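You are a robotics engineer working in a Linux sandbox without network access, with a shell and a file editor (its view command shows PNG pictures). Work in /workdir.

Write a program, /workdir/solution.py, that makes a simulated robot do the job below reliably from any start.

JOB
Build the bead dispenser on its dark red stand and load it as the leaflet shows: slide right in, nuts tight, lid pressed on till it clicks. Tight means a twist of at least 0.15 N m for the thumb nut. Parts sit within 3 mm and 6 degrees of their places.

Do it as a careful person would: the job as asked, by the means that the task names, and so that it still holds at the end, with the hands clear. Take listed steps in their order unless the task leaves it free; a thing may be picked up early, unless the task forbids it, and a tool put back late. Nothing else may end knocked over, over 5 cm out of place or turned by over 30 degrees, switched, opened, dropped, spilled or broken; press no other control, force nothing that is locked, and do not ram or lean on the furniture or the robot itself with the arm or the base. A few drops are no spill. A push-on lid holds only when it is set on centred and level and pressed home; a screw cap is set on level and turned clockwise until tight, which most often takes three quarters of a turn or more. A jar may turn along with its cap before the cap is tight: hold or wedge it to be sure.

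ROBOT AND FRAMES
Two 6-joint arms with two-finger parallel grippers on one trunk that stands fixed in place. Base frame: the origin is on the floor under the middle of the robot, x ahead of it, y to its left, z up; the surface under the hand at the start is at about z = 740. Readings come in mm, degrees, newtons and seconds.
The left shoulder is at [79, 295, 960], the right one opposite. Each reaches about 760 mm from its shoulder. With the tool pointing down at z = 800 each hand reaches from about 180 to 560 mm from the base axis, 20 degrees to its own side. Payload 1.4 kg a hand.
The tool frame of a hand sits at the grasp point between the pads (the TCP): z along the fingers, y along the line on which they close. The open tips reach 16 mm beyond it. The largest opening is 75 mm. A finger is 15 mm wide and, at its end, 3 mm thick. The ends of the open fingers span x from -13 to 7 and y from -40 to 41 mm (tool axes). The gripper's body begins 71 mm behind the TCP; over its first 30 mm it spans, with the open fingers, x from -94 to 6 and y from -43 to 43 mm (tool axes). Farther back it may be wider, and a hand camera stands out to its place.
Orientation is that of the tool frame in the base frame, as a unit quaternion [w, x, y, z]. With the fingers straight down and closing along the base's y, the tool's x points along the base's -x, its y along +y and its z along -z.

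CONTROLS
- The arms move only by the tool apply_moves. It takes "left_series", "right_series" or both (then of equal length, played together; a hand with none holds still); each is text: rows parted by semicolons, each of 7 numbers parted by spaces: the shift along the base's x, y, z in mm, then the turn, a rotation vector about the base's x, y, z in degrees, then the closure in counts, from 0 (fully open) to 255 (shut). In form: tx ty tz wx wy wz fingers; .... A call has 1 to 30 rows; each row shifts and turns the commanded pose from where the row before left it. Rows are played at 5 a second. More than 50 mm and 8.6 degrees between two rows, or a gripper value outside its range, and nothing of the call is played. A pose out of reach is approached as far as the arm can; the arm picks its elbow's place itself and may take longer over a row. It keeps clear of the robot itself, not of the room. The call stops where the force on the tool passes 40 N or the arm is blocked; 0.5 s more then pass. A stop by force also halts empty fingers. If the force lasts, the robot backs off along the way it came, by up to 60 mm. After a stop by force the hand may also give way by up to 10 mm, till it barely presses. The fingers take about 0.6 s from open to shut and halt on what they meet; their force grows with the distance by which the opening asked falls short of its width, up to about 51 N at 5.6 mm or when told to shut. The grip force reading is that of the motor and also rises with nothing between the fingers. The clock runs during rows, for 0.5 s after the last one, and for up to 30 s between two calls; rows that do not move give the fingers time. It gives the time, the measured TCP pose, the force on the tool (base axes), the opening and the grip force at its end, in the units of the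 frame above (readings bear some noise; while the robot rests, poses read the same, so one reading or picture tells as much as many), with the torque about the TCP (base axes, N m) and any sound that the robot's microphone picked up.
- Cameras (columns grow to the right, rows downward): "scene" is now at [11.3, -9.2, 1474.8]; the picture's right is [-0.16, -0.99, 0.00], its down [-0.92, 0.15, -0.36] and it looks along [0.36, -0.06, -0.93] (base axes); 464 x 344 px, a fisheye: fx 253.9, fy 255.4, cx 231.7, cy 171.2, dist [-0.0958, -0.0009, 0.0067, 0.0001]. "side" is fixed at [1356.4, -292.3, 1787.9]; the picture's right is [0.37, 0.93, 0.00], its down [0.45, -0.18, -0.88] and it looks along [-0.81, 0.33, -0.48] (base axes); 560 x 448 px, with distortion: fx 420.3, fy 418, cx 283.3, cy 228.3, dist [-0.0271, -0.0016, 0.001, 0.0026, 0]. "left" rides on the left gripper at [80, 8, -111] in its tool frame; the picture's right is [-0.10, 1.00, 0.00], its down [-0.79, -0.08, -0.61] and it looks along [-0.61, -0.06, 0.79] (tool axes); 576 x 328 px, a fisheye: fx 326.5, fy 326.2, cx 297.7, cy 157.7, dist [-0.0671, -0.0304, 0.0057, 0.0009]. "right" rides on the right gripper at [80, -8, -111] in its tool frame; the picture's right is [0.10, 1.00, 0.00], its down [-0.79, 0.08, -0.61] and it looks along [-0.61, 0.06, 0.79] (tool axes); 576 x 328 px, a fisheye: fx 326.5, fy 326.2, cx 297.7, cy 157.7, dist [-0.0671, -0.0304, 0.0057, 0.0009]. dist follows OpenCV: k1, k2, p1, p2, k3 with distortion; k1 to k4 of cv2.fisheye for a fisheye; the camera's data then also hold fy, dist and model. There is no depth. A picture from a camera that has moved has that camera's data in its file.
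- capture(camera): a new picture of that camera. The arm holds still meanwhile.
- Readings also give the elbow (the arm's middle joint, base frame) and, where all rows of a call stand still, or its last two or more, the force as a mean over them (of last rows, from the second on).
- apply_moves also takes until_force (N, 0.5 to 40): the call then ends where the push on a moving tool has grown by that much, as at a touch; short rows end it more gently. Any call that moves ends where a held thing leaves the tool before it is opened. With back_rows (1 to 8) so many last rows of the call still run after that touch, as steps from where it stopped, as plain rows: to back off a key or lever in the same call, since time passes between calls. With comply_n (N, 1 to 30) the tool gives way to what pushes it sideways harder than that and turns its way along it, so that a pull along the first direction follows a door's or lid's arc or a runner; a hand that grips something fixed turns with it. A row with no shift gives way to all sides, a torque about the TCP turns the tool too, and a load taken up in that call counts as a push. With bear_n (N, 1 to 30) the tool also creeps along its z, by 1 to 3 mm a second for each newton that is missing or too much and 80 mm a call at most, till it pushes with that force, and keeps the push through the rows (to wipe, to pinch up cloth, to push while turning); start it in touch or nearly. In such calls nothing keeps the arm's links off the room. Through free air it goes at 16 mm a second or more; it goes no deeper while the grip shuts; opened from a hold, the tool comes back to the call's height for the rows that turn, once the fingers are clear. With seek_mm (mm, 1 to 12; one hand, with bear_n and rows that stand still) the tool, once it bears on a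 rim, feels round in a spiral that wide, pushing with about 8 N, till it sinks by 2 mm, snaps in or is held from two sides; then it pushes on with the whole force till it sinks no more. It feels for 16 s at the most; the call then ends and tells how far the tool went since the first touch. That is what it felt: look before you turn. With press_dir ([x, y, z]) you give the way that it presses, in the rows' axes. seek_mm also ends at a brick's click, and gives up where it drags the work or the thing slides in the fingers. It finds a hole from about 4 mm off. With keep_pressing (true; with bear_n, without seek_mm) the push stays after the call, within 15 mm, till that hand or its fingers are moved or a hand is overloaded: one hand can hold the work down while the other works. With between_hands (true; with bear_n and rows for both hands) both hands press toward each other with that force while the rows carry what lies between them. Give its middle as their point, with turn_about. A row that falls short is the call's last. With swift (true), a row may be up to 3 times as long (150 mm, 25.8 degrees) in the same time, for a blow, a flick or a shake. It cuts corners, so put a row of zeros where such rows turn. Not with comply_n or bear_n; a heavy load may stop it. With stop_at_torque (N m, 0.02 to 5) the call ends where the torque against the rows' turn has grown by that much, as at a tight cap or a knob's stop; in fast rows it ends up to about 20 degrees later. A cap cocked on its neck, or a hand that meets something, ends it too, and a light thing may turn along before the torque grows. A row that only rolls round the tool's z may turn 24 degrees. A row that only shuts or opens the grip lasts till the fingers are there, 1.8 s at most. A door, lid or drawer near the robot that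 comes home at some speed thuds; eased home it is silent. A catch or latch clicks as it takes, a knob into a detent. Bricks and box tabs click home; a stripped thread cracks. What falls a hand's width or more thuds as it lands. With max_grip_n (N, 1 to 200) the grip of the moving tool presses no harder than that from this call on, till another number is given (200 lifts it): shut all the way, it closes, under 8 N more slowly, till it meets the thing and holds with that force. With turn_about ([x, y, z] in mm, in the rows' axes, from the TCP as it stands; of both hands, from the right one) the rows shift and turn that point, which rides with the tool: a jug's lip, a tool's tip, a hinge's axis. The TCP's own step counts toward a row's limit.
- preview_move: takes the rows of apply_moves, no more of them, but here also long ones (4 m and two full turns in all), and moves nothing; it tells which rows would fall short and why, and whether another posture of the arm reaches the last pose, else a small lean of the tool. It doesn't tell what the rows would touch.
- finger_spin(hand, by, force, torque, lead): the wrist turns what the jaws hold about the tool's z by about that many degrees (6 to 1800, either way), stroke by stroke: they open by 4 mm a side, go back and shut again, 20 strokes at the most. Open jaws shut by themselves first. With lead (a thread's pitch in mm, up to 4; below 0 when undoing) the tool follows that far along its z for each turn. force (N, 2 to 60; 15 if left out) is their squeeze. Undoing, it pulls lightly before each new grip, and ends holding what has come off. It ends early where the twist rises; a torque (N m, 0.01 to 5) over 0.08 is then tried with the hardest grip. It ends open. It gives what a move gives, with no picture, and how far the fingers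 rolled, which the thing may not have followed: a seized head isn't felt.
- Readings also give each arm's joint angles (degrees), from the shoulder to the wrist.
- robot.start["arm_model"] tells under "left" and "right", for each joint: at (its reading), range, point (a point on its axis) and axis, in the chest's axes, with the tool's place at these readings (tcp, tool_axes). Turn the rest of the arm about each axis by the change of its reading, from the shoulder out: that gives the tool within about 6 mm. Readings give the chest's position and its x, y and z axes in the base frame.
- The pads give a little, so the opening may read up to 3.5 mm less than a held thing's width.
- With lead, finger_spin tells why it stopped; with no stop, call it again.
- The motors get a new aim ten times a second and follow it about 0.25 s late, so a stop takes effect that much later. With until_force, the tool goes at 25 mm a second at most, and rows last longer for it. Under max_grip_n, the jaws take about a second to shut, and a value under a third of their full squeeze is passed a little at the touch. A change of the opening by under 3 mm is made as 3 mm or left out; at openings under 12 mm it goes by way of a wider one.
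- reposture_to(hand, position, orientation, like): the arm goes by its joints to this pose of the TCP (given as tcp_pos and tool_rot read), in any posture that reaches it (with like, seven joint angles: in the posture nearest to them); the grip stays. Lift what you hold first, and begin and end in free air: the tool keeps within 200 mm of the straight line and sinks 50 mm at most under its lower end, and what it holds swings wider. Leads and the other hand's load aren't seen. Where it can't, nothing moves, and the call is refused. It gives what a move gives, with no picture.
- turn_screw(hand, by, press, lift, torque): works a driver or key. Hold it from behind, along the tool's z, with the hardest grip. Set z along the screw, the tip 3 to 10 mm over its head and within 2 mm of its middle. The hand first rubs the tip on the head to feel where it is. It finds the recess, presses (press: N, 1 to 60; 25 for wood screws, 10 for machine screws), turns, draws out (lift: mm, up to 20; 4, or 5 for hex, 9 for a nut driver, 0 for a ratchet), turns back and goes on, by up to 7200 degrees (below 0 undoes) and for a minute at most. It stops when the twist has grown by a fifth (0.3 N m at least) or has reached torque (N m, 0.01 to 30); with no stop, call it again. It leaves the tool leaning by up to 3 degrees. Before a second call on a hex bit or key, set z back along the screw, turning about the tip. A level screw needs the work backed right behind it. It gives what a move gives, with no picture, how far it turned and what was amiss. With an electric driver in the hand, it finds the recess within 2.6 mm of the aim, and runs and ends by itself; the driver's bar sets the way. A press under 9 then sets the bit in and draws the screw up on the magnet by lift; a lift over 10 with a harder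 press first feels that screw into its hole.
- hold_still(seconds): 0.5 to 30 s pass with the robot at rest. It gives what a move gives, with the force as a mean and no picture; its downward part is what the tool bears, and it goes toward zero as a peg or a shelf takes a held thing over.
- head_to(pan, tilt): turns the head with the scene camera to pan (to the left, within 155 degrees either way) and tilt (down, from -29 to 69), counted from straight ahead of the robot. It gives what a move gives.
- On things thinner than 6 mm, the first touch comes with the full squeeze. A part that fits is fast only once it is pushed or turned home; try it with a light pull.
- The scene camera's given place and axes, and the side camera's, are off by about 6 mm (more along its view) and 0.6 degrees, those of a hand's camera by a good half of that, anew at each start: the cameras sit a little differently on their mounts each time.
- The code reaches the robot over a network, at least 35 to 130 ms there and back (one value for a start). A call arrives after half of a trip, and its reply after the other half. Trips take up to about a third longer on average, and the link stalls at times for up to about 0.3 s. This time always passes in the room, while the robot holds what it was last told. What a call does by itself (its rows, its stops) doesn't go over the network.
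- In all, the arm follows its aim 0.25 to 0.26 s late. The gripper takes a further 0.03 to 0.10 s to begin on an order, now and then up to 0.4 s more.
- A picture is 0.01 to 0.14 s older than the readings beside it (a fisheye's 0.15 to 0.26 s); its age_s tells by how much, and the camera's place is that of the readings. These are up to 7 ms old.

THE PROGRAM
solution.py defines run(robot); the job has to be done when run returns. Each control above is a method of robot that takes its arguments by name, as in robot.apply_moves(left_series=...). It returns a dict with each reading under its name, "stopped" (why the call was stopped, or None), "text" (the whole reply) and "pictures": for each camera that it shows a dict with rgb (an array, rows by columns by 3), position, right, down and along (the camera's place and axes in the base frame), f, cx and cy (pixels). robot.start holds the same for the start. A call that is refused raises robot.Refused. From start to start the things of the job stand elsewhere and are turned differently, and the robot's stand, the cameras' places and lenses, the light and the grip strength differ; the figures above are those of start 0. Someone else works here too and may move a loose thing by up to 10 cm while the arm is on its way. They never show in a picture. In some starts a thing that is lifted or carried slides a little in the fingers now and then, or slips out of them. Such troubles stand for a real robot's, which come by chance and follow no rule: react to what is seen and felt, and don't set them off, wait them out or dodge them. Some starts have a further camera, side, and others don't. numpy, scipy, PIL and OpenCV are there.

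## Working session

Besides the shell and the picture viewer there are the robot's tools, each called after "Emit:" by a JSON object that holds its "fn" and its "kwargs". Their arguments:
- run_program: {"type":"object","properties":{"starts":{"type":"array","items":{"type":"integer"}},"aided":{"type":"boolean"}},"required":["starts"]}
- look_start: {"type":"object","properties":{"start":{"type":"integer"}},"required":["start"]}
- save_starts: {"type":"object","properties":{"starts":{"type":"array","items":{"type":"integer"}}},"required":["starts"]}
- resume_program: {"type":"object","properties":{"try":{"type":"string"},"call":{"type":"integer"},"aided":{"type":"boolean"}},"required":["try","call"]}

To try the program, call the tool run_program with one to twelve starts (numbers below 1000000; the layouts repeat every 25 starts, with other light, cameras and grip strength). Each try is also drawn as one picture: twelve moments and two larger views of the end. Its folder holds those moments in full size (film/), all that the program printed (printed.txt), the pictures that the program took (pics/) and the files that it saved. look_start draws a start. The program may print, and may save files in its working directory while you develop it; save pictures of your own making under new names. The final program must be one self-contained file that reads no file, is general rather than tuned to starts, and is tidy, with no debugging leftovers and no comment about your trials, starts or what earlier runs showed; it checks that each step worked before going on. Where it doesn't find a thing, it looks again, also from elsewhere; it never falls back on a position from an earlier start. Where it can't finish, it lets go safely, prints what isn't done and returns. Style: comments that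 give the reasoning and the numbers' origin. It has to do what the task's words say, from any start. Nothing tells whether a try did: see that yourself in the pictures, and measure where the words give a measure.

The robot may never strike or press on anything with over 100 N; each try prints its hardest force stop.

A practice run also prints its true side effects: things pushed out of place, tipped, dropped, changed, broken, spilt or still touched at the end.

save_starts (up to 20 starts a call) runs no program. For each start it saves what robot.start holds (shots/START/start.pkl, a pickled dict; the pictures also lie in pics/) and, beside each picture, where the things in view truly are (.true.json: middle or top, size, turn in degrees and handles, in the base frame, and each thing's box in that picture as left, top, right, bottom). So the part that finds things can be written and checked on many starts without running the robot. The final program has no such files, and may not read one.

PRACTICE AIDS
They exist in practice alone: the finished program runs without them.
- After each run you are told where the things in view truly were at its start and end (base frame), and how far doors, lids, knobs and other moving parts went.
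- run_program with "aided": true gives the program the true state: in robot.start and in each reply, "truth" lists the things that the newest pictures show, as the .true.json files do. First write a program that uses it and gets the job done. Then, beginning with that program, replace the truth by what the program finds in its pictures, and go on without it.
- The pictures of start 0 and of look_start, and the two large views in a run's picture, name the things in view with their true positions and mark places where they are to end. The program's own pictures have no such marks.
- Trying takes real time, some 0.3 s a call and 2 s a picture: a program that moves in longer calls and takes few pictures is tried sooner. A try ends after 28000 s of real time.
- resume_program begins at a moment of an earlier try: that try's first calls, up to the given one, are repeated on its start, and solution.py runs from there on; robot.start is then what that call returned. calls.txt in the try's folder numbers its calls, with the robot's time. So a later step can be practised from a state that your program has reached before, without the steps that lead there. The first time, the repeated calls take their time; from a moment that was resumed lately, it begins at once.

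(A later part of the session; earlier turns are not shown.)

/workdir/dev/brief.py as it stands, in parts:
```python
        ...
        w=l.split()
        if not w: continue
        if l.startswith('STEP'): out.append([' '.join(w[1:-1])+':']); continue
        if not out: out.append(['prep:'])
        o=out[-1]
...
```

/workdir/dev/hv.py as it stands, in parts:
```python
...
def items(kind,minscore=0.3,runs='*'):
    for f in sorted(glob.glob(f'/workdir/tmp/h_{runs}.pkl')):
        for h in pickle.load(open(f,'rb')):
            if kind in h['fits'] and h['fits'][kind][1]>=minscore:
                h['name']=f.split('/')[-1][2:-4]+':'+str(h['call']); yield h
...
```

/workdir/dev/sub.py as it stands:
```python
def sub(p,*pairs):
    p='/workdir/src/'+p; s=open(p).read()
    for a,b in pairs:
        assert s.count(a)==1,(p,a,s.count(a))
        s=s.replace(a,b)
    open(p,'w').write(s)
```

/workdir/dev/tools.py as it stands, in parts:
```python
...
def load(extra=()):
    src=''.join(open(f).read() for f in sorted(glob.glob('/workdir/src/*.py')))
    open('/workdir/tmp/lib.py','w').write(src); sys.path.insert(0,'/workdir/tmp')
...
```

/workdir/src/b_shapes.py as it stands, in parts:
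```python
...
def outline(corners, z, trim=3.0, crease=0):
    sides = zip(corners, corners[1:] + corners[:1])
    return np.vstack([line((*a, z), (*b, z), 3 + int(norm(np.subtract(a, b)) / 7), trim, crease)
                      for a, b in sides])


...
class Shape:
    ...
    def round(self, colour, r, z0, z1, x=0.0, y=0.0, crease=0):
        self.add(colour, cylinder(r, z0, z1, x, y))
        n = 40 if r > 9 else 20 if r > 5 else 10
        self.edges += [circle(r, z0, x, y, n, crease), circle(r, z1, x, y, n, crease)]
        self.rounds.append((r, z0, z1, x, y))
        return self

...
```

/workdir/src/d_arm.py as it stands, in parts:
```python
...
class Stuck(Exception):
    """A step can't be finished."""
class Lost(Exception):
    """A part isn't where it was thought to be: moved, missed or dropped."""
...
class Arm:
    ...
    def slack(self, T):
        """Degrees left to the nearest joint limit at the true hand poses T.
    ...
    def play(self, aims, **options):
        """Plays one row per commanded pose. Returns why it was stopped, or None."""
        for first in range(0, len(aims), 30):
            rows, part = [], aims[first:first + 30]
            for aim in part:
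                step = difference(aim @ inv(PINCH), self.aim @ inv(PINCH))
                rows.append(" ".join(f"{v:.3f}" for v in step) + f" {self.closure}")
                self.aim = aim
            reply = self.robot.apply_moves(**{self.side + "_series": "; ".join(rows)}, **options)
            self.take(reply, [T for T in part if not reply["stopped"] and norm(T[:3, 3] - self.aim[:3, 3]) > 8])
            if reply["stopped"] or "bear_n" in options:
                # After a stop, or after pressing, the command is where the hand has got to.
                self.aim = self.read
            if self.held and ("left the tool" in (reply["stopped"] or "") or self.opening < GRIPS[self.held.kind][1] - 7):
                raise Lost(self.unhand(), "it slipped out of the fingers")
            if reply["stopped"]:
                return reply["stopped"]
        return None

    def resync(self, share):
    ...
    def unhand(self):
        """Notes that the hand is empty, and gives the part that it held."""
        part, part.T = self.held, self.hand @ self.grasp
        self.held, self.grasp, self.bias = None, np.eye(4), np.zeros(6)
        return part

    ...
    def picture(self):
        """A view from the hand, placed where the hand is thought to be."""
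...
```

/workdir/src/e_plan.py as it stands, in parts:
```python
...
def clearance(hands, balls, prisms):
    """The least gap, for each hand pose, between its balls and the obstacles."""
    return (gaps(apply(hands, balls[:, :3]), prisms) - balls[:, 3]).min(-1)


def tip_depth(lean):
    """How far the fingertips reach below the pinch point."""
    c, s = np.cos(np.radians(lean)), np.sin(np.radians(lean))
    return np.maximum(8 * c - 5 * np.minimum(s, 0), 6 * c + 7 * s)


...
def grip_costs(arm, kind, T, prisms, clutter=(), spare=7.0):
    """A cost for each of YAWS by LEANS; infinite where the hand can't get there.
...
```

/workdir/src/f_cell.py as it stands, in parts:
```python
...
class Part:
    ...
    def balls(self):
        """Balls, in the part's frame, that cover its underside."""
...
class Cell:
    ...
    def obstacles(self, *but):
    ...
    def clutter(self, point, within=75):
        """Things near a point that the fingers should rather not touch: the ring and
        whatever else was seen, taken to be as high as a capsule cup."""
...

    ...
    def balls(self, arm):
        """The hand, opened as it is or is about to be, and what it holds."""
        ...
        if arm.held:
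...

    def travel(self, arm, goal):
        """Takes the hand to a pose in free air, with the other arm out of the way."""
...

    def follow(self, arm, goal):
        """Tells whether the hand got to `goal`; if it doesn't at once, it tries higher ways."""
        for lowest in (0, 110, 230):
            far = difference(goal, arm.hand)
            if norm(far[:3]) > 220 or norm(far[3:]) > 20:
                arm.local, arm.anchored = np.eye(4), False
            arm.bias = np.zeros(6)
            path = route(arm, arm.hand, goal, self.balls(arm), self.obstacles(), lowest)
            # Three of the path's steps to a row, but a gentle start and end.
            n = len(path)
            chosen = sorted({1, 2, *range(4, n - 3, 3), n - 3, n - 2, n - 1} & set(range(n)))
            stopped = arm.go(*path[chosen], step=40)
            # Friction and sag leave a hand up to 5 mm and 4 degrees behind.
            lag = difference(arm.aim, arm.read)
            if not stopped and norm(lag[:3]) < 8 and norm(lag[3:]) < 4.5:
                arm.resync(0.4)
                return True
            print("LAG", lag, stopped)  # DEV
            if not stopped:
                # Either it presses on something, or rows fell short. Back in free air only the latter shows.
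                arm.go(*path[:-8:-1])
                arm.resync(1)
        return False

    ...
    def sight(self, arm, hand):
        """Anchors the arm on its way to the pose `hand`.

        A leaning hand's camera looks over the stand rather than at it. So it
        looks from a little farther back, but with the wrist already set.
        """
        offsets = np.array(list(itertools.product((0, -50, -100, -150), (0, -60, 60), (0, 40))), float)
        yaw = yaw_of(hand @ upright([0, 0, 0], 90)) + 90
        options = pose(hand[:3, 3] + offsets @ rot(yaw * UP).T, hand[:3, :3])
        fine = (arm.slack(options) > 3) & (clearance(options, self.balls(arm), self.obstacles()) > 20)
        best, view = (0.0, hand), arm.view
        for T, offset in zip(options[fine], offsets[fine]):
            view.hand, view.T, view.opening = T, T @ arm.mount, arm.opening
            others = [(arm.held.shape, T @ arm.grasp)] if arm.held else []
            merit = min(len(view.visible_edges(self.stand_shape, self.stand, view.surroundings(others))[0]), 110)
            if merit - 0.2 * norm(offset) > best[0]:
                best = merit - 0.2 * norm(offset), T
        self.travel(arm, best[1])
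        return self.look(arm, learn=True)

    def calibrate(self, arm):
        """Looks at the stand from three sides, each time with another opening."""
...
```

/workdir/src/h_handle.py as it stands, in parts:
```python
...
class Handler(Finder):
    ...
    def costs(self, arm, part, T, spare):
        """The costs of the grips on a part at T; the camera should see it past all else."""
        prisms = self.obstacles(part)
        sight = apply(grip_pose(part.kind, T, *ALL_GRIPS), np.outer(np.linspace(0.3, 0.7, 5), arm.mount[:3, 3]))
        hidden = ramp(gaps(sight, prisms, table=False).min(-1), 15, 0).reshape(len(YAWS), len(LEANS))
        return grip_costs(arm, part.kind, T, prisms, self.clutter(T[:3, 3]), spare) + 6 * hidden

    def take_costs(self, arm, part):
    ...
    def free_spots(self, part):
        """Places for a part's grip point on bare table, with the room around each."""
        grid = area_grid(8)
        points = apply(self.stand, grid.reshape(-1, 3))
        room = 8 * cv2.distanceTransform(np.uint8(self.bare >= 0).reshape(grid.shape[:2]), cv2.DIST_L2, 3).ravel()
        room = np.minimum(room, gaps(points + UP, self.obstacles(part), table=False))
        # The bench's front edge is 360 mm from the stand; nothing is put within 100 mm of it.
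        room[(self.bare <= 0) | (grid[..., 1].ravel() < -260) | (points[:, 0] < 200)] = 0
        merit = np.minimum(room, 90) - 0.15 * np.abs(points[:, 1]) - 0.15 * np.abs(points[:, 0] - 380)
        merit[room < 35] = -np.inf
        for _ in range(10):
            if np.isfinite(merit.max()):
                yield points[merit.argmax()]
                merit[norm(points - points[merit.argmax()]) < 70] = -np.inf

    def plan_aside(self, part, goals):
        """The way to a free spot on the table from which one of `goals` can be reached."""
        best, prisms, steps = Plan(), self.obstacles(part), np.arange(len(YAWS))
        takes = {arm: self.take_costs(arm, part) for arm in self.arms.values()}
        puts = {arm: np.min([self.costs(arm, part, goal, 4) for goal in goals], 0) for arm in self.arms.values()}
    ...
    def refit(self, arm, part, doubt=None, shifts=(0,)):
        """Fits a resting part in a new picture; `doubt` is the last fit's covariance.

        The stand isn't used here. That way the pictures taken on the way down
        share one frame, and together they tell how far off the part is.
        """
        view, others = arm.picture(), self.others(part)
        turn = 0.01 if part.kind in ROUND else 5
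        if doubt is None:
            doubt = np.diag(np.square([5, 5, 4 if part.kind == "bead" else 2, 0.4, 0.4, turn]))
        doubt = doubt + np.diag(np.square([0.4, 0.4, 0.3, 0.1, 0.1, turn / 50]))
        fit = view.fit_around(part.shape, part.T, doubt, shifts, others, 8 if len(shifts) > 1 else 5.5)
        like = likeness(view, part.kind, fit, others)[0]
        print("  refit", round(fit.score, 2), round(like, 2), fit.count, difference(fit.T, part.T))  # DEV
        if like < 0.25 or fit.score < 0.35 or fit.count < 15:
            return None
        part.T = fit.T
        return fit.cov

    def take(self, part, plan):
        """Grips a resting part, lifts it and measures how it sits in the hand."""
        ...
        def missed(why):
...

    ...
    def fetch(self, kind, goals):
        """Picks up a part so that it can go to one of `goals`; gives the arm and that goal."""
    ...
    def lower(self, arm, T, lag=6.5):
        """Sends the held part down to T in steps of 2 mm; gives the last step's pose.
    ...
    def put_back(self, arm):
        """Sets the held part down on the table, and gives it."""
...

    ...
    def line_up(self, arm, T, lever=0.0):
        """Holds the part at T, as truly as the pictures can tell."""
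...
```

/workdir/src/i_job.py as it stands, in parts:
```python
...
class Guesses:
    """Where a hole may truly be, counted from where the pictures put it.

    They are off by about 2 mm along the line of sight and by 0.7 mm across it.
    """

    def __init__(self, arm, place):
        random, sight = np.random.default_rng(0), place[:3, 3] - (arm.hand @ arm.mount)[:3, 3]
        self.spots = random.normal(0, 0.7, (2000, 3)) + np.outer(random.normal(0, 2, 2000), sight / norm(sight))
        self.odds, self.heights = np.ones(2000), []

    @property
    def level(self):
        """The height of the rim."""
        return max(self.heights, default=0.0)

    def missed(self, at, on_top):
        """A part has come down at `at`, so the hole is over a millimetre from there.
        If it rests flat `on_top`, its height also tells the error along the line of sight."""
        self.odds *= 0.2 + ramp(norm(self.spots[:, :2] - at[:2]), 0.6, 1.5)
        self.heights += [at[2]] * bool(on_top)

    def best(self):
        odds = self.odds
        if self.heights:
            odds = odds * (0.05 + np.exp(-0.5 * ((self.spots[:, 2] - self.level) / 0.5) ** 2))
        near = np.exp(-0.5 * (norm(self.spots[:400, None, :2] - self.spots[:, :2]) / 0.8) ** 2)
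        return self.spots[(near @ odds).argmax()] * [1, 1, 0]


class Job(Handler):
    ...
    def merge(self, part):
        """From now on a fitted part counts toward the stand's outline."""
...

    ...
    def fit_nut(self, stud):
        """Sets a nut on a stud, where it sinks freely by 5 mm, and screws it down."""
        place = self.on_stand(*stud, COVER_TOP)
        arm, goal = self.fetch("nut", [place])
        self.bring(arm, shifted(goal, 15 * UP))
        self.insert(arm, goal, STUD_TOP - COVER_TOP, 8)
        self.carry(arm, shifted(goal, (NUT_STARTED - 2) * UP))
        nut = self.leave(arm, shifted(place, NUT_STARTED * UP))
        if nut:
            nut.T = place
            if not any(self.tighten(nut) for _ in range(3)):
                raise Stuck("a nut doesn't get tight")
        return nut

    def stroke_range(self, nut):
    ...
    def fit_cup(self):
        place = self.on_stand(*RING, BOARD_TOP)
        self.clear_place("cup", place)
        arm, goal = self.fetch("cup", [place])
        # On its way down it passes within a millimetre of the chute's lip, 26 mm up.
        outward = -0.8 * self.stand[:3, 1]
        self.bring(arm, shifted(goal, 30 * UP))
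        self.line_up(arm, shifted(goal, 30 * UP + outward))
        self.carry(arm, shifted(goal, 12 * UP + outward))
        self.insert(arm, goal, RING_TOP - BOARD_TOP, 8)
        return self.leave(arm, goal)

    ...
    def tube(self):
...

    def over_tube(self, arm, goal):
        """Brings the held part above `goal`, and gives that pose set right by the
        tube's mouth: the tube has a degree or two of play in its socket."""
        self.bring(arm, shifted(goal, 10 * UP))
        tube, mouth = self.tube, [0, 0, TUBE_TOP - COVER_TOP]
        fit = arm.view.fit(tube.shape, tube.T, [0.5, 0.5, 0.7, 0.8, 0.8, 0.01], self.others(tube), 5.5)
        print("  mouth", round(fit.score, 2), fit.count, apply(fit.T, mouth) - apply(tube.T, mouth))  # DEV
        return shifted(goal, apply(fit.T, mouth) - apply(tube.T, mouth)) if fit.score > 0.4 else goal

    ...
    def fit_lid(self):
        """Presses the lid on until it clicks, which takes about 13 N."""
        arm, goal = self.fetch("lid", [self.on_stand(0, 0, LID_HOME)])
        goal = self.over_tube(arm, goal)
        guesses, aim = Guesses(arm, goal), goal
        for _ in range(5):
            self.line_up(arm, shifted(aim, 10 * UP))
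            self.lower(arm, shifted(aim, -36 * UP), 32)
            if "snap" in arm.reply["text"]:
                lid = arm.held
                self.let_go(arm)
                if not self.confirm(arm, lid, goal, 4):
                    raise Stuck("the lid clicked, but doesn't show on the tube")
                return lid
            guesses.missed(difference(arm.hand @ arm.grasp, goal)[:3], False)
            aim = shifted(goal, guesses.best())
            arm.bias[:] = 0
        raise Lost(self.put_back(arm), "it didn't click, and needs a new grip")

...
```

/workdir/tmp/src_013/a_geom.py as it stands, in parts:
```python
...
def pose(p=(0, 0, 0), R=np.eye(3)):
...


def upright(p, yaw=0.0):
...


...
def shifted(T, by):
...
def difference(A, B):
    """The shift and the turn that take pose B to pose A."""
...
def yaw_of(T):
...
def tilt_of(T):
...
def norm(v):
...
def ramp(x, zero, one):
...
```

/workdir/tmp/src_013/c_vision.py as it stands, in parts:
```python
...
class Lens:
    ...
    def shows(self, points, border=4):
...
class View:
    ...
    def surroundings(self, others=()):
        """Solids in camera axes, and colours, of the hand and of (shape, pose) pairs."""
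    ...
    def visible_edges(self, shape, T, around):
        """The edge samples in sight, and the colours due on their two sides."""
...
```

View /workdir/tmp/m.png

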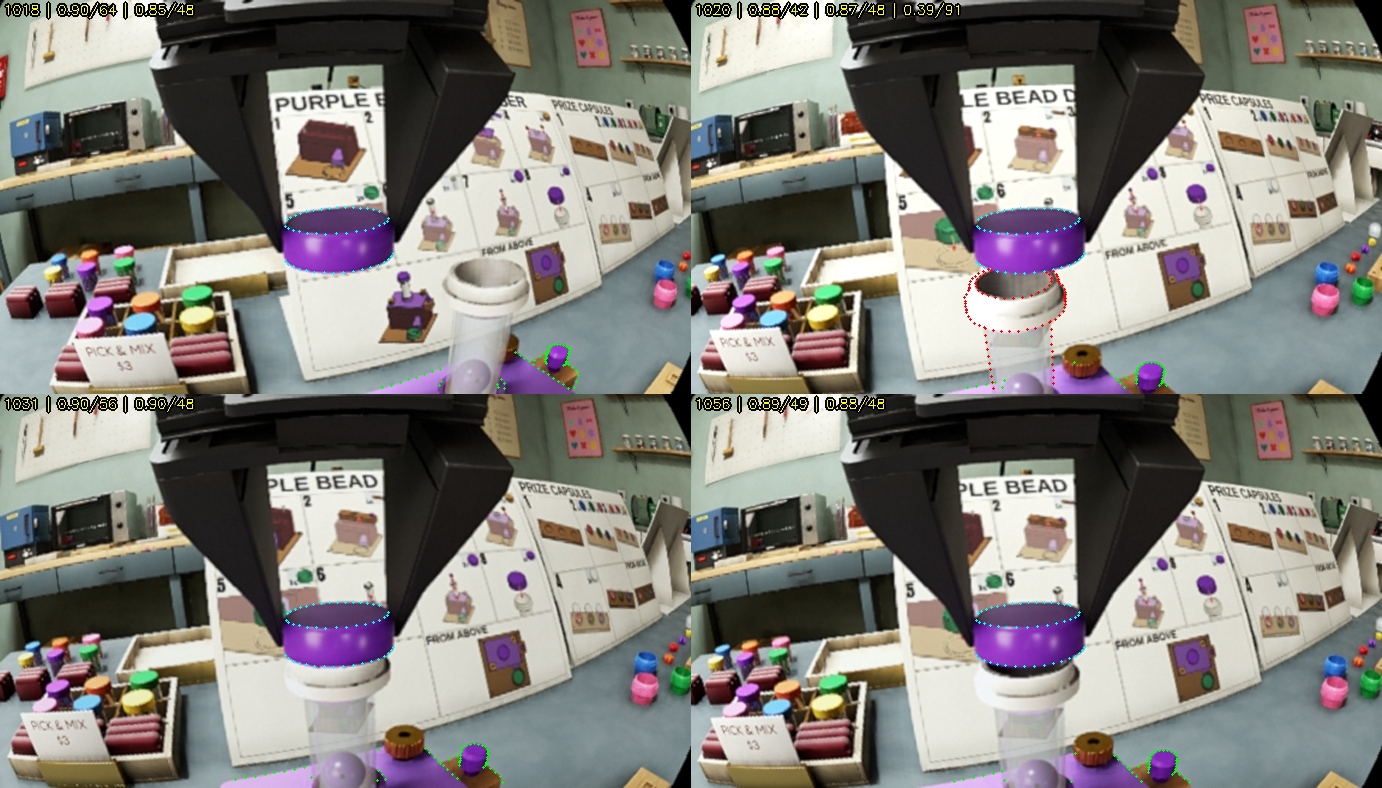

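```bash
cd /workdir; python3 - <<'EOF'
import pickle,numpy as np
L=[e for e in pickle.load(open('/workdir/runs/018_start7/log.pkl','rb')) if e[0]!='note']
for i in (1015,):
    print(L[i][2]['text'][:1200])
    rows=np.array([[float(v) for v in r.split()] for r in L[i][1]['left_series'].split(';')])
    print(np.c_[np.cumsum(rows[:,:3],0)+L[1013][2]['left_tcp_pos'],rows[:,3:6]].round(0))
EOF
```

```text
clock: 1394.6
left_tcp_pos: [323.7, 24.0, 976.6]
left_tool_rot: [0.303, -0.344, 0.88, 0.124]
left_force: [1.7, -4.6, 1.1]
left_ft_torque: [-0.01, 0.01, -0.05]
left_opening: 40.6
left_grip_force: 50.8
left_joint angles: [56.5, 28.7, 0.0, 71.4, 87.8, 127.5, 101.8]
left_elbow: [140.9, 177.9, 1191.9]
left hand out of reach, approached as far as the arm can: row 9 (row 9: joint 4 at its end (1 is at the shoulder); short by 7.0 mm and 0.0 degrees)
right_tcp_pos: [168.1, -527.3, 1008.5]
right_tool_rot: [0.003, 0.532, 0.846, -0.016]
right_force: [1.1, -0.4, -0.1]
right_ft_torque: [-0.03, -0.02, -0.06]
right_opening: 61.6
right_grip_force: 0.1
right_joint angles: [-63.8, 4.3, 0.0, 93.5, 81.0, 91.4, 0.6]
right_elbow: [77.9, -335.9, 1223.0]
left joints allow a turn about the tool's z of: [10.0, -10.0]
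chest position: [-0.1, 0.0, 960.1]
chest axes: [[1.0, 0.0, 0.0], [0.0, 1.0, 0.0], [0.0, 0.0, 1.0]]
head pan, tilt: [0.0, 55.0]
[[355.  -6. 802.   0.   0.  -0.]
 [355.  -6. 812.   0.   0.   0.]
 [355.  -6. 832.   0.   0.   0.]
 [355.  -5. 862.  -0.   0.   0.]
 [354.  -5. 892.  -0.  -0.  -0.]
 [354.  -5. 922.   0.   0.  -0.]
 [341.   8. 952.   0.   0.   0.]
 [330.  18. 966.   0.   0.   0.]
 [318.  28. 981.   0.   0.   0.]
 [335.  28. 976.  -1.   4.  -3.]
 [353.  30. 972.  -2.   3.  -3.]
 [372.  32. 969.  -2.   2.  -4.]
 [393.  37. 967.  -2.   2.  -4.]
 [415.  43. 965.  -2.   1.  -4.]
 [438.  52. 965.  -2.   0.  -5.]
 [461.  63. 965.  -1.  -1.  -5.]
 [486.  76. 965.  -1.  -1.  -5.]
 [511.  92. 967.  -1.  -2.  -5.]
 [536. 111. 969.  -0.  -3.  -5.]
 [561. 131. 972.   0.  -3.  -5.]
 [585. 155. 976.   1.  -4.  -5.]
 [609. 180. 982.   2.  -4.  -5.]
 [617. 189. 964.   1.  -2.  -2.]
 [617. 189. 954.   0.   0.  -0.]
 [617. 189. 944.  -0.  -0.   0.]]
```

```bash
cd /workdir; python3 - <<'EOF'
import pickle,numpy as np,glob,re
for run in sorted(glob.glob('runs/01[5678]_*')):
    try: L=[e for e in pickle.load(open(run+'/log.pkl','rb')) if e[0]!='note']
    except Exception as e: continue
    for i,e in enumerate(L):
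        if e[0]=='apply_moves' and not isinstance(e[2],tuple):
            t=[l for l in e[2]['text'].split('\n') if 'reach' in l or 'short' in l]
            if t:
                s='left' if 'left_series' in e[1] else 'right'
                rows=np.array([[float(v) for v in r.split()] for r in e[1][s+'_series'].split(';')])
                p=next(L[j][2][s+'_tcp_pos'] for j in range(i-1,-1,-1) if s+'_tcp_pos' in L[j][2])
                print(run[5:],i,len(rows),round(np.linalg.norm(rows[:,:3].sum(0)+p-e[2][s+'_tcp_pos'])),e[2]['stopped'],t[0][t[0].find(':'):][:150])
EOF
```

```text
015_start14 341 2 1 None : row 1 (row 1: the arm can't take that pose from this posture; short by 0.0 mm and 3.0 degrees)
016_start14 398 2 1 None : row 1 (row 1: the arm can't take that pose from this posture; short by 0.0 mm and 3.0 degrees)
016_start27 475 2 0 None : row 1 (row 1: the arm can't take that pose from this posture; short by 0.0 mm and 3.0 degrees)
018_start7 1015 25 338 None : row 9 (row 9: joint 4 at its end (1 is at the shoulder); short by 7.0 mm and 0.0 degrees)
018_start7 1016 8 42 None : row 2 (row 2: joint 4 at its end (1 is at the shoulder); short by 8.0 mm and 0.0 degrees)
```

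```bash
cd /workdir; python3 - <<'EOF'
import glob,collections,numpy as np
S=collections.defaultdict(list)
for run in sorted(glob.glob('runs/01[4-8]_*')):
    try: lines=open(run+'/out.txt').read().split('\n')
    except: continue
    kind=None
    for k,l in enumerate(lines):
        w=l.split()
        if l.startswith('TAKE'): kind=w[1]; n=0; rec=[]
        elif w and w[0]=='refit': rec.append((float(w[1]),float(w[2]),int(w[3])))
        elif w and w[0]=='closed' and kind:
            ok=not lines[k+1].startswith('Looking'); S[kind].append((ok,rec,run[5:])); kind=None
        elif l.startswith('Looking') and kind: S[kind].append((None,rec,run[5:])); kind=None
for kind,v in S.items():
    good=[r for ok,r,_ in v if ok]
    print(kind,len(good),'first score',np.sort([r[0][0] for r in good])[:5],'like',np.sort([r[0][1] for r in good])[:5],'later',np.sort([x[0] for r in good for x in r[1:]])[:6])
    for ok,r,run in v:
        if not ok: print('    bad',ok,run,r)
EOF
cat src/g_find.py
```

```text
slide 27 first score [0.81 0.81 0.82 0.89 0.89] like [0.81 0.81 0.82 0.89 0.89] later [0.55 0.64 0.71 0.73 0.76 0.77]
    bad None 015_start2 [(0.06, 0.01, 114)]
    bad False 015_start5 [(0.94, 0.94, 126), (0.94, 0.94, 120), (0.95, 0.95, 117)]
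    bad None 016_start42 [(0.29, 0.29, 112)]
    bad None 018_start16 [(0.0, 0.0, 60)]
    bad False 018_start7 [(0.41, 0.41, 45), (0.37, 0.37, 54), (0.29, 0.29, 50), (0.28, 0.28, 48)]
cover 17 first score [0.66 0.69 0.7  0.72 0.72] like [0.66 0.69 0.7  0.72 0.72] later [0.12 0.47 0.52 0.54 0.58 0.58]
    bad None 015_start3 [(0.2, 0.2, 103)]
nut 31 first score [0.55 0.57 0.62 0.65 0.66] like [0.35 0.52 0.55 0.57 0.62] later [0.43 0.48 0.48 0.51 0.52 0.57]
    bad None 016_start27 [(0.0, 0.0, 96)]
    bad None 018_start3 [(0.66, 0.5, 94), (0.64, 0.12, 94)]
cup 13 first score [0.75 0.79 0.81 0.82 0.83] like [0.34 0.62 0.71 0.81 0.81] later [0.64 0.64 0.65 0.68 0.72 0.73]
    bad None 016_start0 [(0.76, 0.38, 44), (0.43, 0.28, 22)]
tube 15 first score [0.51 0.52 0.53 0.55 0.55] like [0.64 0.65 0.66 0.69 0.69] later [0.05 0.25 0.39 0.4  0.41 0.44]
bead 38 first score [0.82 0.82 0.84 0.87 0.93] like [0.82 0.82 0.84 0.87 0.93] later [0.2  0.4  0.56 0.64 0.67 0.73]
    bad None 016_start5 [(0.07, 0.0, 15)]
lid 19 first score [0.75 0.75 0.77 0.78 0.79] like [0.75 0.75 0.77 0.78 0.79] later [0.64 0.69 0.7  0.74 0.74 0.74]


# ------------------------------------------------------------------ searching

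# What each kind shows from above, in the order of search, large before small:
# how many there are, the height of the top, its half length, half width and
# corner radius, and its colour. The wooden rest matters as the beads' support.
TOPS = {"cover": (1, 6, 54, 36, 4, PURPLE), "slide": (1, 19, 67, 17, 0, WOOD),
        "rest": (1, 11, 75, 25, 0, WOOD), "lid": (1, 10, 0, 0, 21, PURPLE),
        "cup": (1, 16, 0, 0, 22, GREEN), "bead": (3, 12, 0, 0, 10.5, PURPLE),
        "nut": (2, 12, 0, 0, 11, BRASS), "tube": (1, 78, 0, 0, 19, WHITE)}


def correlate(image, kernel):
    return cv2.filter2D(np.float32(image), -1, np.float32(kernel), borderType=cv2.BORDER_CONSTANT)


def hints(view, stand, kind, others):
    """The places and yaws at which a view looks most like the top of this kind.

    The picture is mapped onto the level of that top, where it has its true
    outline, and is matched by the direction of its edges and by colour.
    """
    _, level, a, b, corner, colour = TOPS[kind]
    pitch = 4 if a else 2
    grid = apply(stand, area_grid(pitch) + level * UP)
    local = apply(inv(view.T), grid)
    uv = view.lens.project(local)
    free = ~np.isin(view.expected(others), (HAND, RED, colour))
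    free = sample(cv2.erode(np.float32(free), np.ones((2, 2))), uv / 4) * view.lens.shows(local) * (norm(local) < 600)

    def mapped(image):
        return sample(cv2.GaussianBlur(image, (0, 0), 0.3 * pitch), uv)

    # Squaring the gradient as a complex number drops its sign and keeps its direction.
    image = mapped(view.mixed)
    slope = (cv2.Sobel(image, -1, 1, 0) + 1j * cv2.Sobel(image, -1, 0, 1)) / 8
    slope = (slope * slope).sum(-1) / (0.7 * image[..., 0] + 0.15) ** 2
    slope *= ramp(np.abs(slope) ** 0.5, 0.01, 0.06) * free / (np.abs(slope) + 1e-9)
    # Brass and clear plastic mirror anything, but aren't purple, green or red.
    plain = colour in (BRASS, WHITE)
    look = -mapped(view.looks[PURPLE] + view.looks[GREEN] + view.looks[RED]) if plain else mapped(view.looks[colour]) * free
    steps = pitch * np.arange(-int((a + corner + 14) / pitch), int((a + corner + 14) / pitch) + 1)
    patch = np.stack([*np.meshgrid(steps, steps), 0 * np.outer(steps, steps)], -1)
    yaws, merits = np.arange(0, 180 if a else 1, 10), []
    for yaw in yaws:
        out = gaps(patch, [(0, 0, yaw, a, b, corner, 999)], table=False)
        rim, inside, band = np.exp(-0.5 * (out / pitch) ** 2), out < 0, (out > 2) & (out < 10)
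        rim = rim / rim.sum() * np.exp(2j * np.arctan2(*np.gradient(out)))
        merits.append(correlate(slope.real, rim.real) + correlate(slope.imag, rim.imag)
                      + correlate(look, inside / inside.sum() - (0 if plain else 0.7) * band / band.sum()))
    best, found = np.max(merits, 0), []
    while len(found) < 5 and best.max() > (0.4 if plain else 0.65):
        i, j = np.unravel_index(best.argmax(), best.shape)
        found.append((grid[i, j], yaw_of(stand) + yaws[np.argmax([m[i, j] for m in merits])]))
        best[norm(grid - grid[i, j]) < b + corner + 4] = 0
    return found


def likeness(view, kind, fit, others):
    """How like the part a fitted outline is, from 0 to 1, and the share of it in sight."""
    inside, outside, share = view.colour_match(SHAPES[kind], fit.T, TOPS[kind][5], others)
    if kind == "nut":
        # Brass shows anything from black to white, but the bore is darker than the face.
        dark = view.at(view.looks[DARK], apply(fit.T, np.vstack([[0, 0, 13.9], circle(7, 13.9, n=12)[:, :3]])))
        return fit.score * ramp(dark[0] - np.median(dark[1:]), 0, 0.4), share
    if kind == "tube":
        # The clear body leaves only faint edges; the collar has next to no colour.
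        vivid = view.at(view.vivid, apply(fit.T, circle(17, 80)[:, :3])).mean()
        return min(1.0, 1.25 * fit.score) * ramp(vivid, 0.4, 0.2), share
    # Glare pales the large flat tops of the cover and the wooden parts.
    return fit.score * ramp(inside - 0.5 * outside, 0, 0.8 if kind == "cup" else 0.5 if kind in ROUND else 0.3), share


class Finder(Cell):

    def lookouts(self, arm, cells):
        """Hand poses to search from, and how well each shows each cell, from 0 to 1."""
        out, swing, height, turn, lean = np.array(list(itertools.product(
            (220, 300, 380, 460), range(-75, 61, 15), (150, 210), (-70, -35, 0, 35, 70), (-20, 0))), float).T
        swing *= SIDE[arm.side]
        points = shoulder(arm.side) * [1, 1, 0] + np.c_[
            out * np.cos(np.radians(swing)), out * np.sin(np.radians(swing)), TABLE + height]
        hands = hand_at(points, swing + turn, lean)
        hands = hands[(arm.slack(hands) > 6) & (points[:, 0] > 230)
                      & (clearance(hands, hand_balls(arm.side, 0), self.obstacles()) > 45)]
        cameras, lens = hands @ arm.mount, arm.lens
        # The shut fingers, widened by half a small part, hide the same pixels from everywhere.
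        rays = lens.coarse_rays()
        free = first_hits(rays.reshape(-1, 3), hand_solids(0) @ arm.mount)[0] < 0
        free = cv2.erode(np.float32(free.reshape(rays.shape[:2]) & lens.shows(rays)), np.ones((9, 9)))
        local, back = apply(inv(cameras), cells), cameras[:, None, :3, 3] - cells
        worth = sample(free, lens.project(local) / 4)
        worth *= ramp(norm(back), 540, 330) * ramp(back[..., 2] / norm(back), 0.45, 0.75)
        for z in (25, 50, 75):
            worth *= gaps(cells + back * z / back[..., 2:], [self.block()]) > 5
        return hands, worth

    def resting(self, view, point, yaw):
        """The pose of a part whose top shows at `point`: on the rest, the board or the table."""
        ray = (point - view.T[:3, 3]) / (point[2] - view.T[2, 3])
        for support in [p.prisms()[0] for p in self.parts if p.kind == "rest"] + [self.board()]:
            p = point + ray * (support[6] - TABLE)
            if gaps(p * [1, 1, 0], [support], table=False) < 0:
                return upright([p[0], p[1], support[6]], yaw)
        return upright([point[0], point[1], TABLE], yaw)

    def rate(self, views, kind, T):
        """How like a part at T the views look, from 0 to 1, and its pose in the best of them."""
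        others, total, weights, best = self.others(), 0.0, 0.3, (0.0, T)
        for view in views:
            top = apply(inv(view.T), T[:3, 3] + TOPS[kind][1] * UP)
            if norm(top) < 600 and view.lens.shows(top, -20):
                doubt = [4, 4, 1, 0.2, 0.2, 0.01 if kind in ROUND else 5]
                fit = view.fit_around(SHAPES[kind], T, doubt, (-4, 0, 4) if kind == "nut" else (0,), others, 5.5)
                like, share = likeness(view, kind, fit, others)
                weight = ramp(share, 0.3, 0.9) * ramp(norm(top), 620, 350) * (fit.count >= 15)
                total, weights = total + like * weight, weights + weight
                best = max(best, (like * weight, fit.T), key=lambda b: b[0])
        return total / weights, best[1]

    def candidates(self, views, kind, memory):
        """Rated poses of a kind, best first; `memory` keeps each view's hints."""
        others, poses = self.others(), []
        for view in views:
            if (view, kind) not in memory:
                memory[view, kind] = hints(view, self.stand, kind, others)
            for point, yaw in memory[view, kind]:
                for turn in (0, 180) if kind == "slide" else (0,):
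                    poses.append(self.rate([view], kind, self.resting(view, point, yaw + turn)))
        found = []
        for rating, T in sorted(poses, key=lambda p: -p[0]):
            taken = [other for _, other in found] + [p.T for p in self.parts if p.kind == kind]
            if rating > 0.12 and len(found) < 6 and all(norm(T[:3, 3] - other[:3, 3]) > 14 for other in taken):
                found.append(self.rate(views, kind, T))
        return sorted(found, key=lambda p: -p[0])

    def missing(self, kind):
        return TOPS[kind][0] - sum(p.kind == kind for p in self.parts)

    def identify(self, views, least, memory):
        """Adds the missing parts that are rated over `least`; gives the places of likely others."""
        unsure = []
        for kind in filter(self.missing, TOPS):
            for rating, T in self.candidates(views, kind, memory)[:self.missing(kind)]:
                if rating > least and all(norm(T[:3, 3] - p.T[:3, 3]) > 14 for p in self.parts if p.kind == kind):
                    self.parts.append(Part(kind, upright(T[:3, 3], yaw_of(T))))
                else:
                    unsure.append(T[:3, 3])
        return unsure

    def map_clutter(self, views):
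        """Marks where the table is bare, and where only strong colour has shown 14 mm above it."""
        points = apply(self.stand, area_grid(8).reshape(-1, 3) + 14 * UP)
        for view in views:
            free = cv2.erode(np.float32(view.expected(self.others()) == NOTHING), np.ones((4, 4)))
            local = apply(inv(view.T), points)
            seen = (view.at(free, points, 4) > 0.5) & view.lens.shows(local) & (norm(local) < 500) & (self.bare <= 0)
            self.bare[seen] = np.where(view.at(view.vivid, points)[seen] > 0.42, -1, 1)

    def search(self, lost=(), strict=False):
        """Looks until all missing parts are found; first around the places of those `lost`.

        Each view is taken from where most of what is still unseen shows, so
        that a part hidden by the stand or by glare is seen from another side.
        """
        cells = apply(self.stand, area_grid(20).reshape(-1, 3))
        cells = cells[np.minimum(radius("left", cells), radius("right", cells)) < 720]

        def around(places, width):
            return sum(np.exp(-(norm(cells[:, :2] - p[:2]) / width) ** 2) for p in places)

        weights = ramp(norm(cells - self.stand[:3, 3]), 800, 300) * (0.03 if lost else 1) + around(lost, 110)
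        spots = [(arm, *self.lookouts(arm, cells)) for arm in self.arms.values()]
        views, memory = [], {}
        for count in range(1, 25):
            arm, hands, worth = max(spots, key=lambda s: (s[2] @ weights).max())
            k = (worth @ weights).argmax()
            weights *= 1 - 0.8 * worth[k]
            worth[k] = 0
            arm.closure = 255
            self.travel(arm, hands[k])
            views.append(self.look(arm, learn=True))
            if count >= (2 if lost else 8) and count % 2 == 0:
                # Parts rate 0.5 to 0.9 and look-alikes under 0.35. With many views less
                # has to do, unless it is in doubt whether a part is missing at all.
                unsure = self.identify(views, 0.45 if strict or count < 14 else 0.33 if count < 20 else 0.25, memory)
                weights += 10 * weights.mean() * around(unsure, 30)
                if not any(map(self.missing, TOPS)):
                    break
        self.map_clutter(views)
        absent = [kind for kind in TOPS if kind != "rest" and self.missing(kind)]
        if absent:
            raise Stuck("can't find: " + ", ".join(absent))
```

```bash
cd /workdir; for r in 018_start0 018_start42 018_start9 018_start3 018_start16 018_start7; do echo $r; awk '/STEP lid/,/Done/' runs/$r/out.txt | grep -E ' low| line|mouth' | tail -16 | awk '/low/{gsub(/[][,]/," "); printf "%.1f(%.0f) ", $2+$5-36, $NF; next}{print}' | cut -c1-200; echo; done
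```

```text
018_start0
  mouth 0.5 102 [ 0.58  0.76 -0.56]
  line [-0.35 -0.53 -0.71 -0.4   0.08  0.41] TRUE [-1.8 -0.8  0.1] tilt 0
7.1(0) 6.1(1) 4.9(1) 2.4(2) 1.1(3) 0.4(3) 0.4(6) -0.2(10) -0.5(6) -0.6(11) -1.2(14) -1.5(10) -2.3(13) 

018_start42
  mouth 0.7 50 [-0.26 -0.62 -0.02]
  line [-1.45 -0.43  0.02  0.25  0.53 -0.04] TRUE [ 0.8  0.3 -0.6] tilt 1
  line [-1.31 -1.91 -0.15 -0.29  0.01 -0.09] TRUE [ 1.7 -0.1 -0.8] tilt 1
  line [-1.49 -2.15 -0.29 -0.27 -0.08 -0.13] TRUE [ 2.1 -0.  -0.9] tilt 1
7.3(-1) 6.2(3) 4.2(1) 2.7(2) 0.3(-1) -0.4(4) -1.1(8) -2.3(11) 

018_start9
  mouth 0.64 76 [ 0.8  -0.89 -0.16]
  line [ 0.91 -0.94 -0.46 -0.26  0.05 -0.28] 
  line [-0.16 -0.33 -0.84 -0.09 -0.04 -0.17] 
5.6(-1) 4.9(3) 4.0(1) 2.4(2) 0.3(2) -1.2(5) -1.2(6) -1.8(3) -2.7(11) 

018_start3
  mouth 0.28 98 [ 0.87 -0.47  0.79]
  line [ 0.56  0.58 -0.67  0.11  0.12  0.  ] TRUE [0.9 0.6 2.7] tilt 1
7.3(2) 6.8(2) 5.2(1) 3.2(-0) 2.1(2) 1.3(2) 1.5(6) 1.6(2) 1.1(5) 0.9(7) 0.6(8) 0.1(8) -0.9(10) 

018_start16
  mouth 0.56 85 [ 1.96 -1.65  0.  ]
  line [-0.37  1.25  0.3   0.37  0.08  0.02] 
  line [ 0.21 -0.16 -0.79 -0.45  0.02 -0.1 ] 
8.2(0) 6.7(1) 5.7(4) 1.7(-2) 1.1(2) 0.0(3) -0.5(6) -0.7(4) -1.6(9) -2.3(11) 

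018_start7
1.0(16)   mouth 0.48 90 [-0.17  2.46  0.04]
  line [ 1.2   1.06 -0.46  0.33 -0.34 -0.2 ] 
  line [ 1.46  0.64  1.23  0.02 -0.29  0.11] 
  line [ 1.29 -0.09  1.93 -0.15 -0.12  0.09] 
11.8(0) 7.1(0) 7.2(-2) 6.2(1) 5.3(1) 3.7(2) 1.4(2) 0.7(5) 0.6(2) -0.3(7) -1.2(10) 
```

```bash
cd /workdir/dev; cat > /tmp/e1.py <<'EOF'
from sub import sub
sub('d_arm.py',
('''            self.take(reply, [T for T in part if not reply["stopped"] and norm(T[:3, 3] - self.aim[:3, 3]) > 8])
            if reply["stopped"] or "bear_n" in options:
                # After a stop, or after pressing, the command is where the hand has got to.
                self.aim = self.read
            if self.held and ("left the tool" in (reply["stopped"] or "") or self.opening < GRIPS[self.held.kind][1] - 7):
                raise Lost(self.unhand(), "it slipped out of the fingers")
            if reply["stopped"]:
                return reply["stopped"]
        return None
''','''            # A row that falls short is the call's last, too.
            stopped = reply["stopped"] or ("out of reach" if "out of reach" in reply["text"] else "")
            self.take(reply, [T for T in part if not stopped and norm(T[:3, 3] - self.aim[:3, 3]) > 8])
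            if stopped:
                # After a stop the command is where the hand has got to.
                self.aim = self.read
            if self.held and ("left the tool" in stopped or self.opening < GRIPS[self.held.kind][1] - 7):
                raise Lost(self.unhand(), "it slipped out of the fingers")
            if stopped:
                return stopped
        return None
'''))
sub('f_cell.py',
('norm(far[3:]) > 20:','norm(far[3:]) > 32:'),
('''                # Either it presses on something, or rows fell short. Back in free air only the latter shows.
''','''                # It may press on something, so it backs off.
'''),
('''        A leaning hand's camera looks over the stand rather than at it. So it
        looks from a little farther back, but with the wrist already set.
        """
        offsets = np.array(list(itertools.product((0, -50, -100, -150), (0, -60, 60), (0, 40))), float)
        yaw = yaw_of(hand @ upright([0, 0, 0], 90)) + 90
        options = pose(hand[:3, 3] + offsets @ rot(yaw * UP).T, hand[:3, :3])
        fine = (arm.slack(options) > 3) & (clearance(options, self.balls(arm), self.obstacles()) > 20)
        best, view = (0.0, hand), arm.view
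        for T, offset in zip(options[fine], offsets[fine]):
            view.hand, view.T, view.opening = T, T @ arm.mount, arm.opening
            others = [(arm.held.shape, T @ arm.grasp)] if arm.held else []
            merit = min(len(view.visible_edges(self.stand_shape, self.stand, view.surroundings(others))[0]), 110)
            if merit - 0.2 * norm(offset) > best[0]:
                best = merit - 0.2 * norm(offset), T
        self.travel(arm, best[1])
''','''        A leaning hand's camera looks over the stand rather than at it. So it
        looks from a little farther back or with less lean, but from as near to
        that pose as will show 130 samples of the stand's outline.
        """
        changes = np.array(list(itertools.product((0, -50, -100, -150), (0, -60, 60), (0, 40, -30), (0, 13, 26))), float)
        level = rot((yaw_of(hand @ upright([0, 0, 0], 90)) + 90) * UP)
        options = pose(hand[:3, 3] + changes[:, :3] @ level.T, rot(np.outer(changes[:, 3], level[:, 1])) @ hand[:3, :3])
        fine = (arm.slack(options) > 3) & (clearance(options, self.balls(arm), self.obstacles()) > 20)
        costs, best, view = norm(changes * [0.2, 0.2, 0.2, 0.9]), (0.0, hand), arm.view
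        for k in sorted(np.flatnonzero(fine), key=lambda k: costs[k]):
            if 130 - costs[k] > best[0]:
                view.hand, view.T, view.opening = options[k], options[k] @ arm.mount, arm.opening
                around = view.surroundings([(arm.held.shape, options[k] @ arm.grasp)] if arm.held else [])
                merit = min(len(view.visible_edges(self.stand_shape, self.stand, around)[0]), 130) - costs[k]
                best = max(best, (merit, options[k]), key=lambda option: option[0])
        print("  sight", round(best[0]), difference(best[1], hand))  # DEV
        self.travel(arm, best[1])
'''))
sub('h_handle.py',
('''        return grip_costs(arm, part.kind, T, prisms, self.clutter(T[:3, 3]), spare) + 6 * hidden
''','''        # From 25 degrees of lean on, the tube's foot is below the picture.
        blind = (part.kind == "tube") * ramp(LEANS, 25, 50)
        return grip_costs(arm, part.kind, T, prisms, self.clutter(T[:3, 3]), spare) + 6 * hidden + 4 * blind
'''),
('''        if like < 0.25 or fit.score < 0.35 or fit.count < 15:
''','''        # The search is good to a few mm, so a fit far from there has to be a clear one.
        if like < 0.25 or fit.score < (0.5 if norm(difference(fit.T, part.T)[:3]) > 10 else 0.35) or fit.count < 15:
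'''))
sub('i_job.py',
('''    They are off by about 2 mm along the line of sight and by 0.7 mm across it.
''','''    They are off by about 2 mm along the line of sight and by 0.7 mm across it;
    one time in four, when little of the stand shows, by 2.5 mm to any side.
'''),
('''        self.odds, self.heights = np.ones(2000), []
''','''        self.spots[::4, :2] += random.normal(0, 2.5, (500, 2))
        self.odds, self.heights = np.ones(2000), []
'''),
('''    def missed(self, at, on_top):
        """A part has come down at `at`, so the hole is over a millimetre from there.
        If it rests flat `on_top`, its height also tells the error along the line of sight."""
        self.odds *= 0.2 + ramp(norm(self.spots[:, :2] - at[:2]), 0.6, 1.5)
''','''    def missed(self, at, on_top=False):
        """A part sent to the last guess has come to rest at `at`, so the hole is over a
        millimetre from both. If it rests flat `on_top`, its height also tells the error
        along the line of sight."""
        for spot, kept in ((at, 0.25), (self.last, 0.7)):
            self.odds *= np.maximum(kept, ramp(norm(self.spots[:, :2] - spot[:2]), 0.4, 1.5))
'''),
('self.odds, self.heights = np.ones(2000), []','self.odds, self.heights, self.last = np.ones(2000), [], np.zeros(3)'),
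('''        return self.spots[(near @ odds).argmax()] * [1, 1, 0]
''','''        self.last = self.spots[(near @ odds).argmax()] * [1, 1, 0]
        return self.last
'''),
('''                raise Stuck("a nut doesn't get tight")
''','''                raise Stuck("a nut doesn't get tight")
            self.merge(nut)
'''),
('''        arm, goal = self.fetch("cup", [place])
''','''        arm, goal = self.fetch("cup", [place])
        # The fingertips have to stay above the ring.
        hand = inv(arm.grasp)
        if hand[2, 3] - tip_depth(180 - tilt_of(hand)) < RING_TOP - BOARD_TOP - 1.7:
            raise Lost(self.put_back(arm), "it rode up in the fingers, and needs a new grip")
'''),
('''        fit = arm.view.fit(tube.shape, tube.T, [0.5, 0.5, 0.7, 0.8, 0.8, 0.01], self.others(tube), 5.5)
''','''        fit = arm.view.fit(tube.shape, tube.T, [0.8, 0.8, 0.7, 0.8, 0.8, 0.01], self.others(tube), 5.5)
'''),
('if fit.score > 0.4 else goal','if fit.score > 0.3 else goal'),
('''        for _ in range(5):
            self.line_up(arm, shifted(aim, 10 * UP))
            self.lower(arm, shifted(aim, -36 * UP), 32)
            if "snap"''','''        for _ in range(10):
            self.line_up(arm, shifted(aim, 11 * UP))
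            self.lower(arm, shifted(aim, -2 * UP))
            # On the tube's rim it stays 5.8 mm up; over it, it sinks to the catch.
            at = difference(arm.hand @ arm.grasp, goal)[:3]
            print("  PECK", difference(aim, goal)[:2], "at", at, self.true_error(arm.held))  # DEV
            if at[2] < 4.5 and "snap" not in arm.reply["text"]:
                self.lower(arm, shifted(aim, -36 * UP), 32)
            if "snap"'''),
('''            guesses.missed(difference(arm.hand @ arm.grasp, goal)[:3], False)
''','''            guesses.missed(at)
'''))
EOF
python3 /tmp/e1.py 2>&1 || PYTHONPATH=. python3 /tmp/e1.py; cd ..; ./build.sh dev; python3 - <<'EOF'
import json
print(len(json.load(open('/workdir/tmp/true_stands.json'))), json.load(open('/workdir/tmp/true_stands.json')))
EOF
```

```text
Traceback (most recent call last):
  File "/tmp/e1.py", line 1, in <module>
    from sub import sub
ModuleNotFoundError: No module named 'sub'
2117 solution.py
7 [[505, 79.5, -90], [413.3, -371.7, -135], [505, 129.5, -90], [505, 181, -90], [555, 129.5, -90], [555, 29.5, -90], [505, -20.5, -90]]
```

```bash
cd /workdir; python3 - <<'EOF'
import json
T=json.load(open('/workdir/tmp/true_stands.json'))
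for x in (455,505,555,605):
    for y in (-120.5,-70.5,-20.5,29.5,79.5,129.5,179.5,229.5):
        if not any(abs(t[0]-x)+abs(t[1]-y)<10 for t in T): T.append([x,y,-90])
json.dump(T,open('/workdir/tmp/true_stands.json','w'))
EOF
sed -i "s/^    if not w: continue/    if not w: continue\n    if w[-1][0]=='#': w=w[:-1]; l=l[:l.rfind('#')]/" dev/brief.py; python3 - <<'EOF'
s=open('/workdir/dev/brief.py').read()
if "rfind('#')" not in s:
    s=s.replace("        if not w: continue\n","        if not w: continue\n        if w[-1][0]=='#': w=w[:-1]; l=l[:l.rfind('#')]\n")
    open('/workdir/dev/brief.py','w').write(s)
EOF
python3 dev/brief.py runs/018_start42 | cut -c1-100
```

```text
== runs/018_start42
slide: r0.0/0 peck1 c0.96 | cover: r6.1/30 peck1 c0.72 | nut 1: r2.8/0 peck1 c0.86 T(r0) 6.1t,3h | n
```

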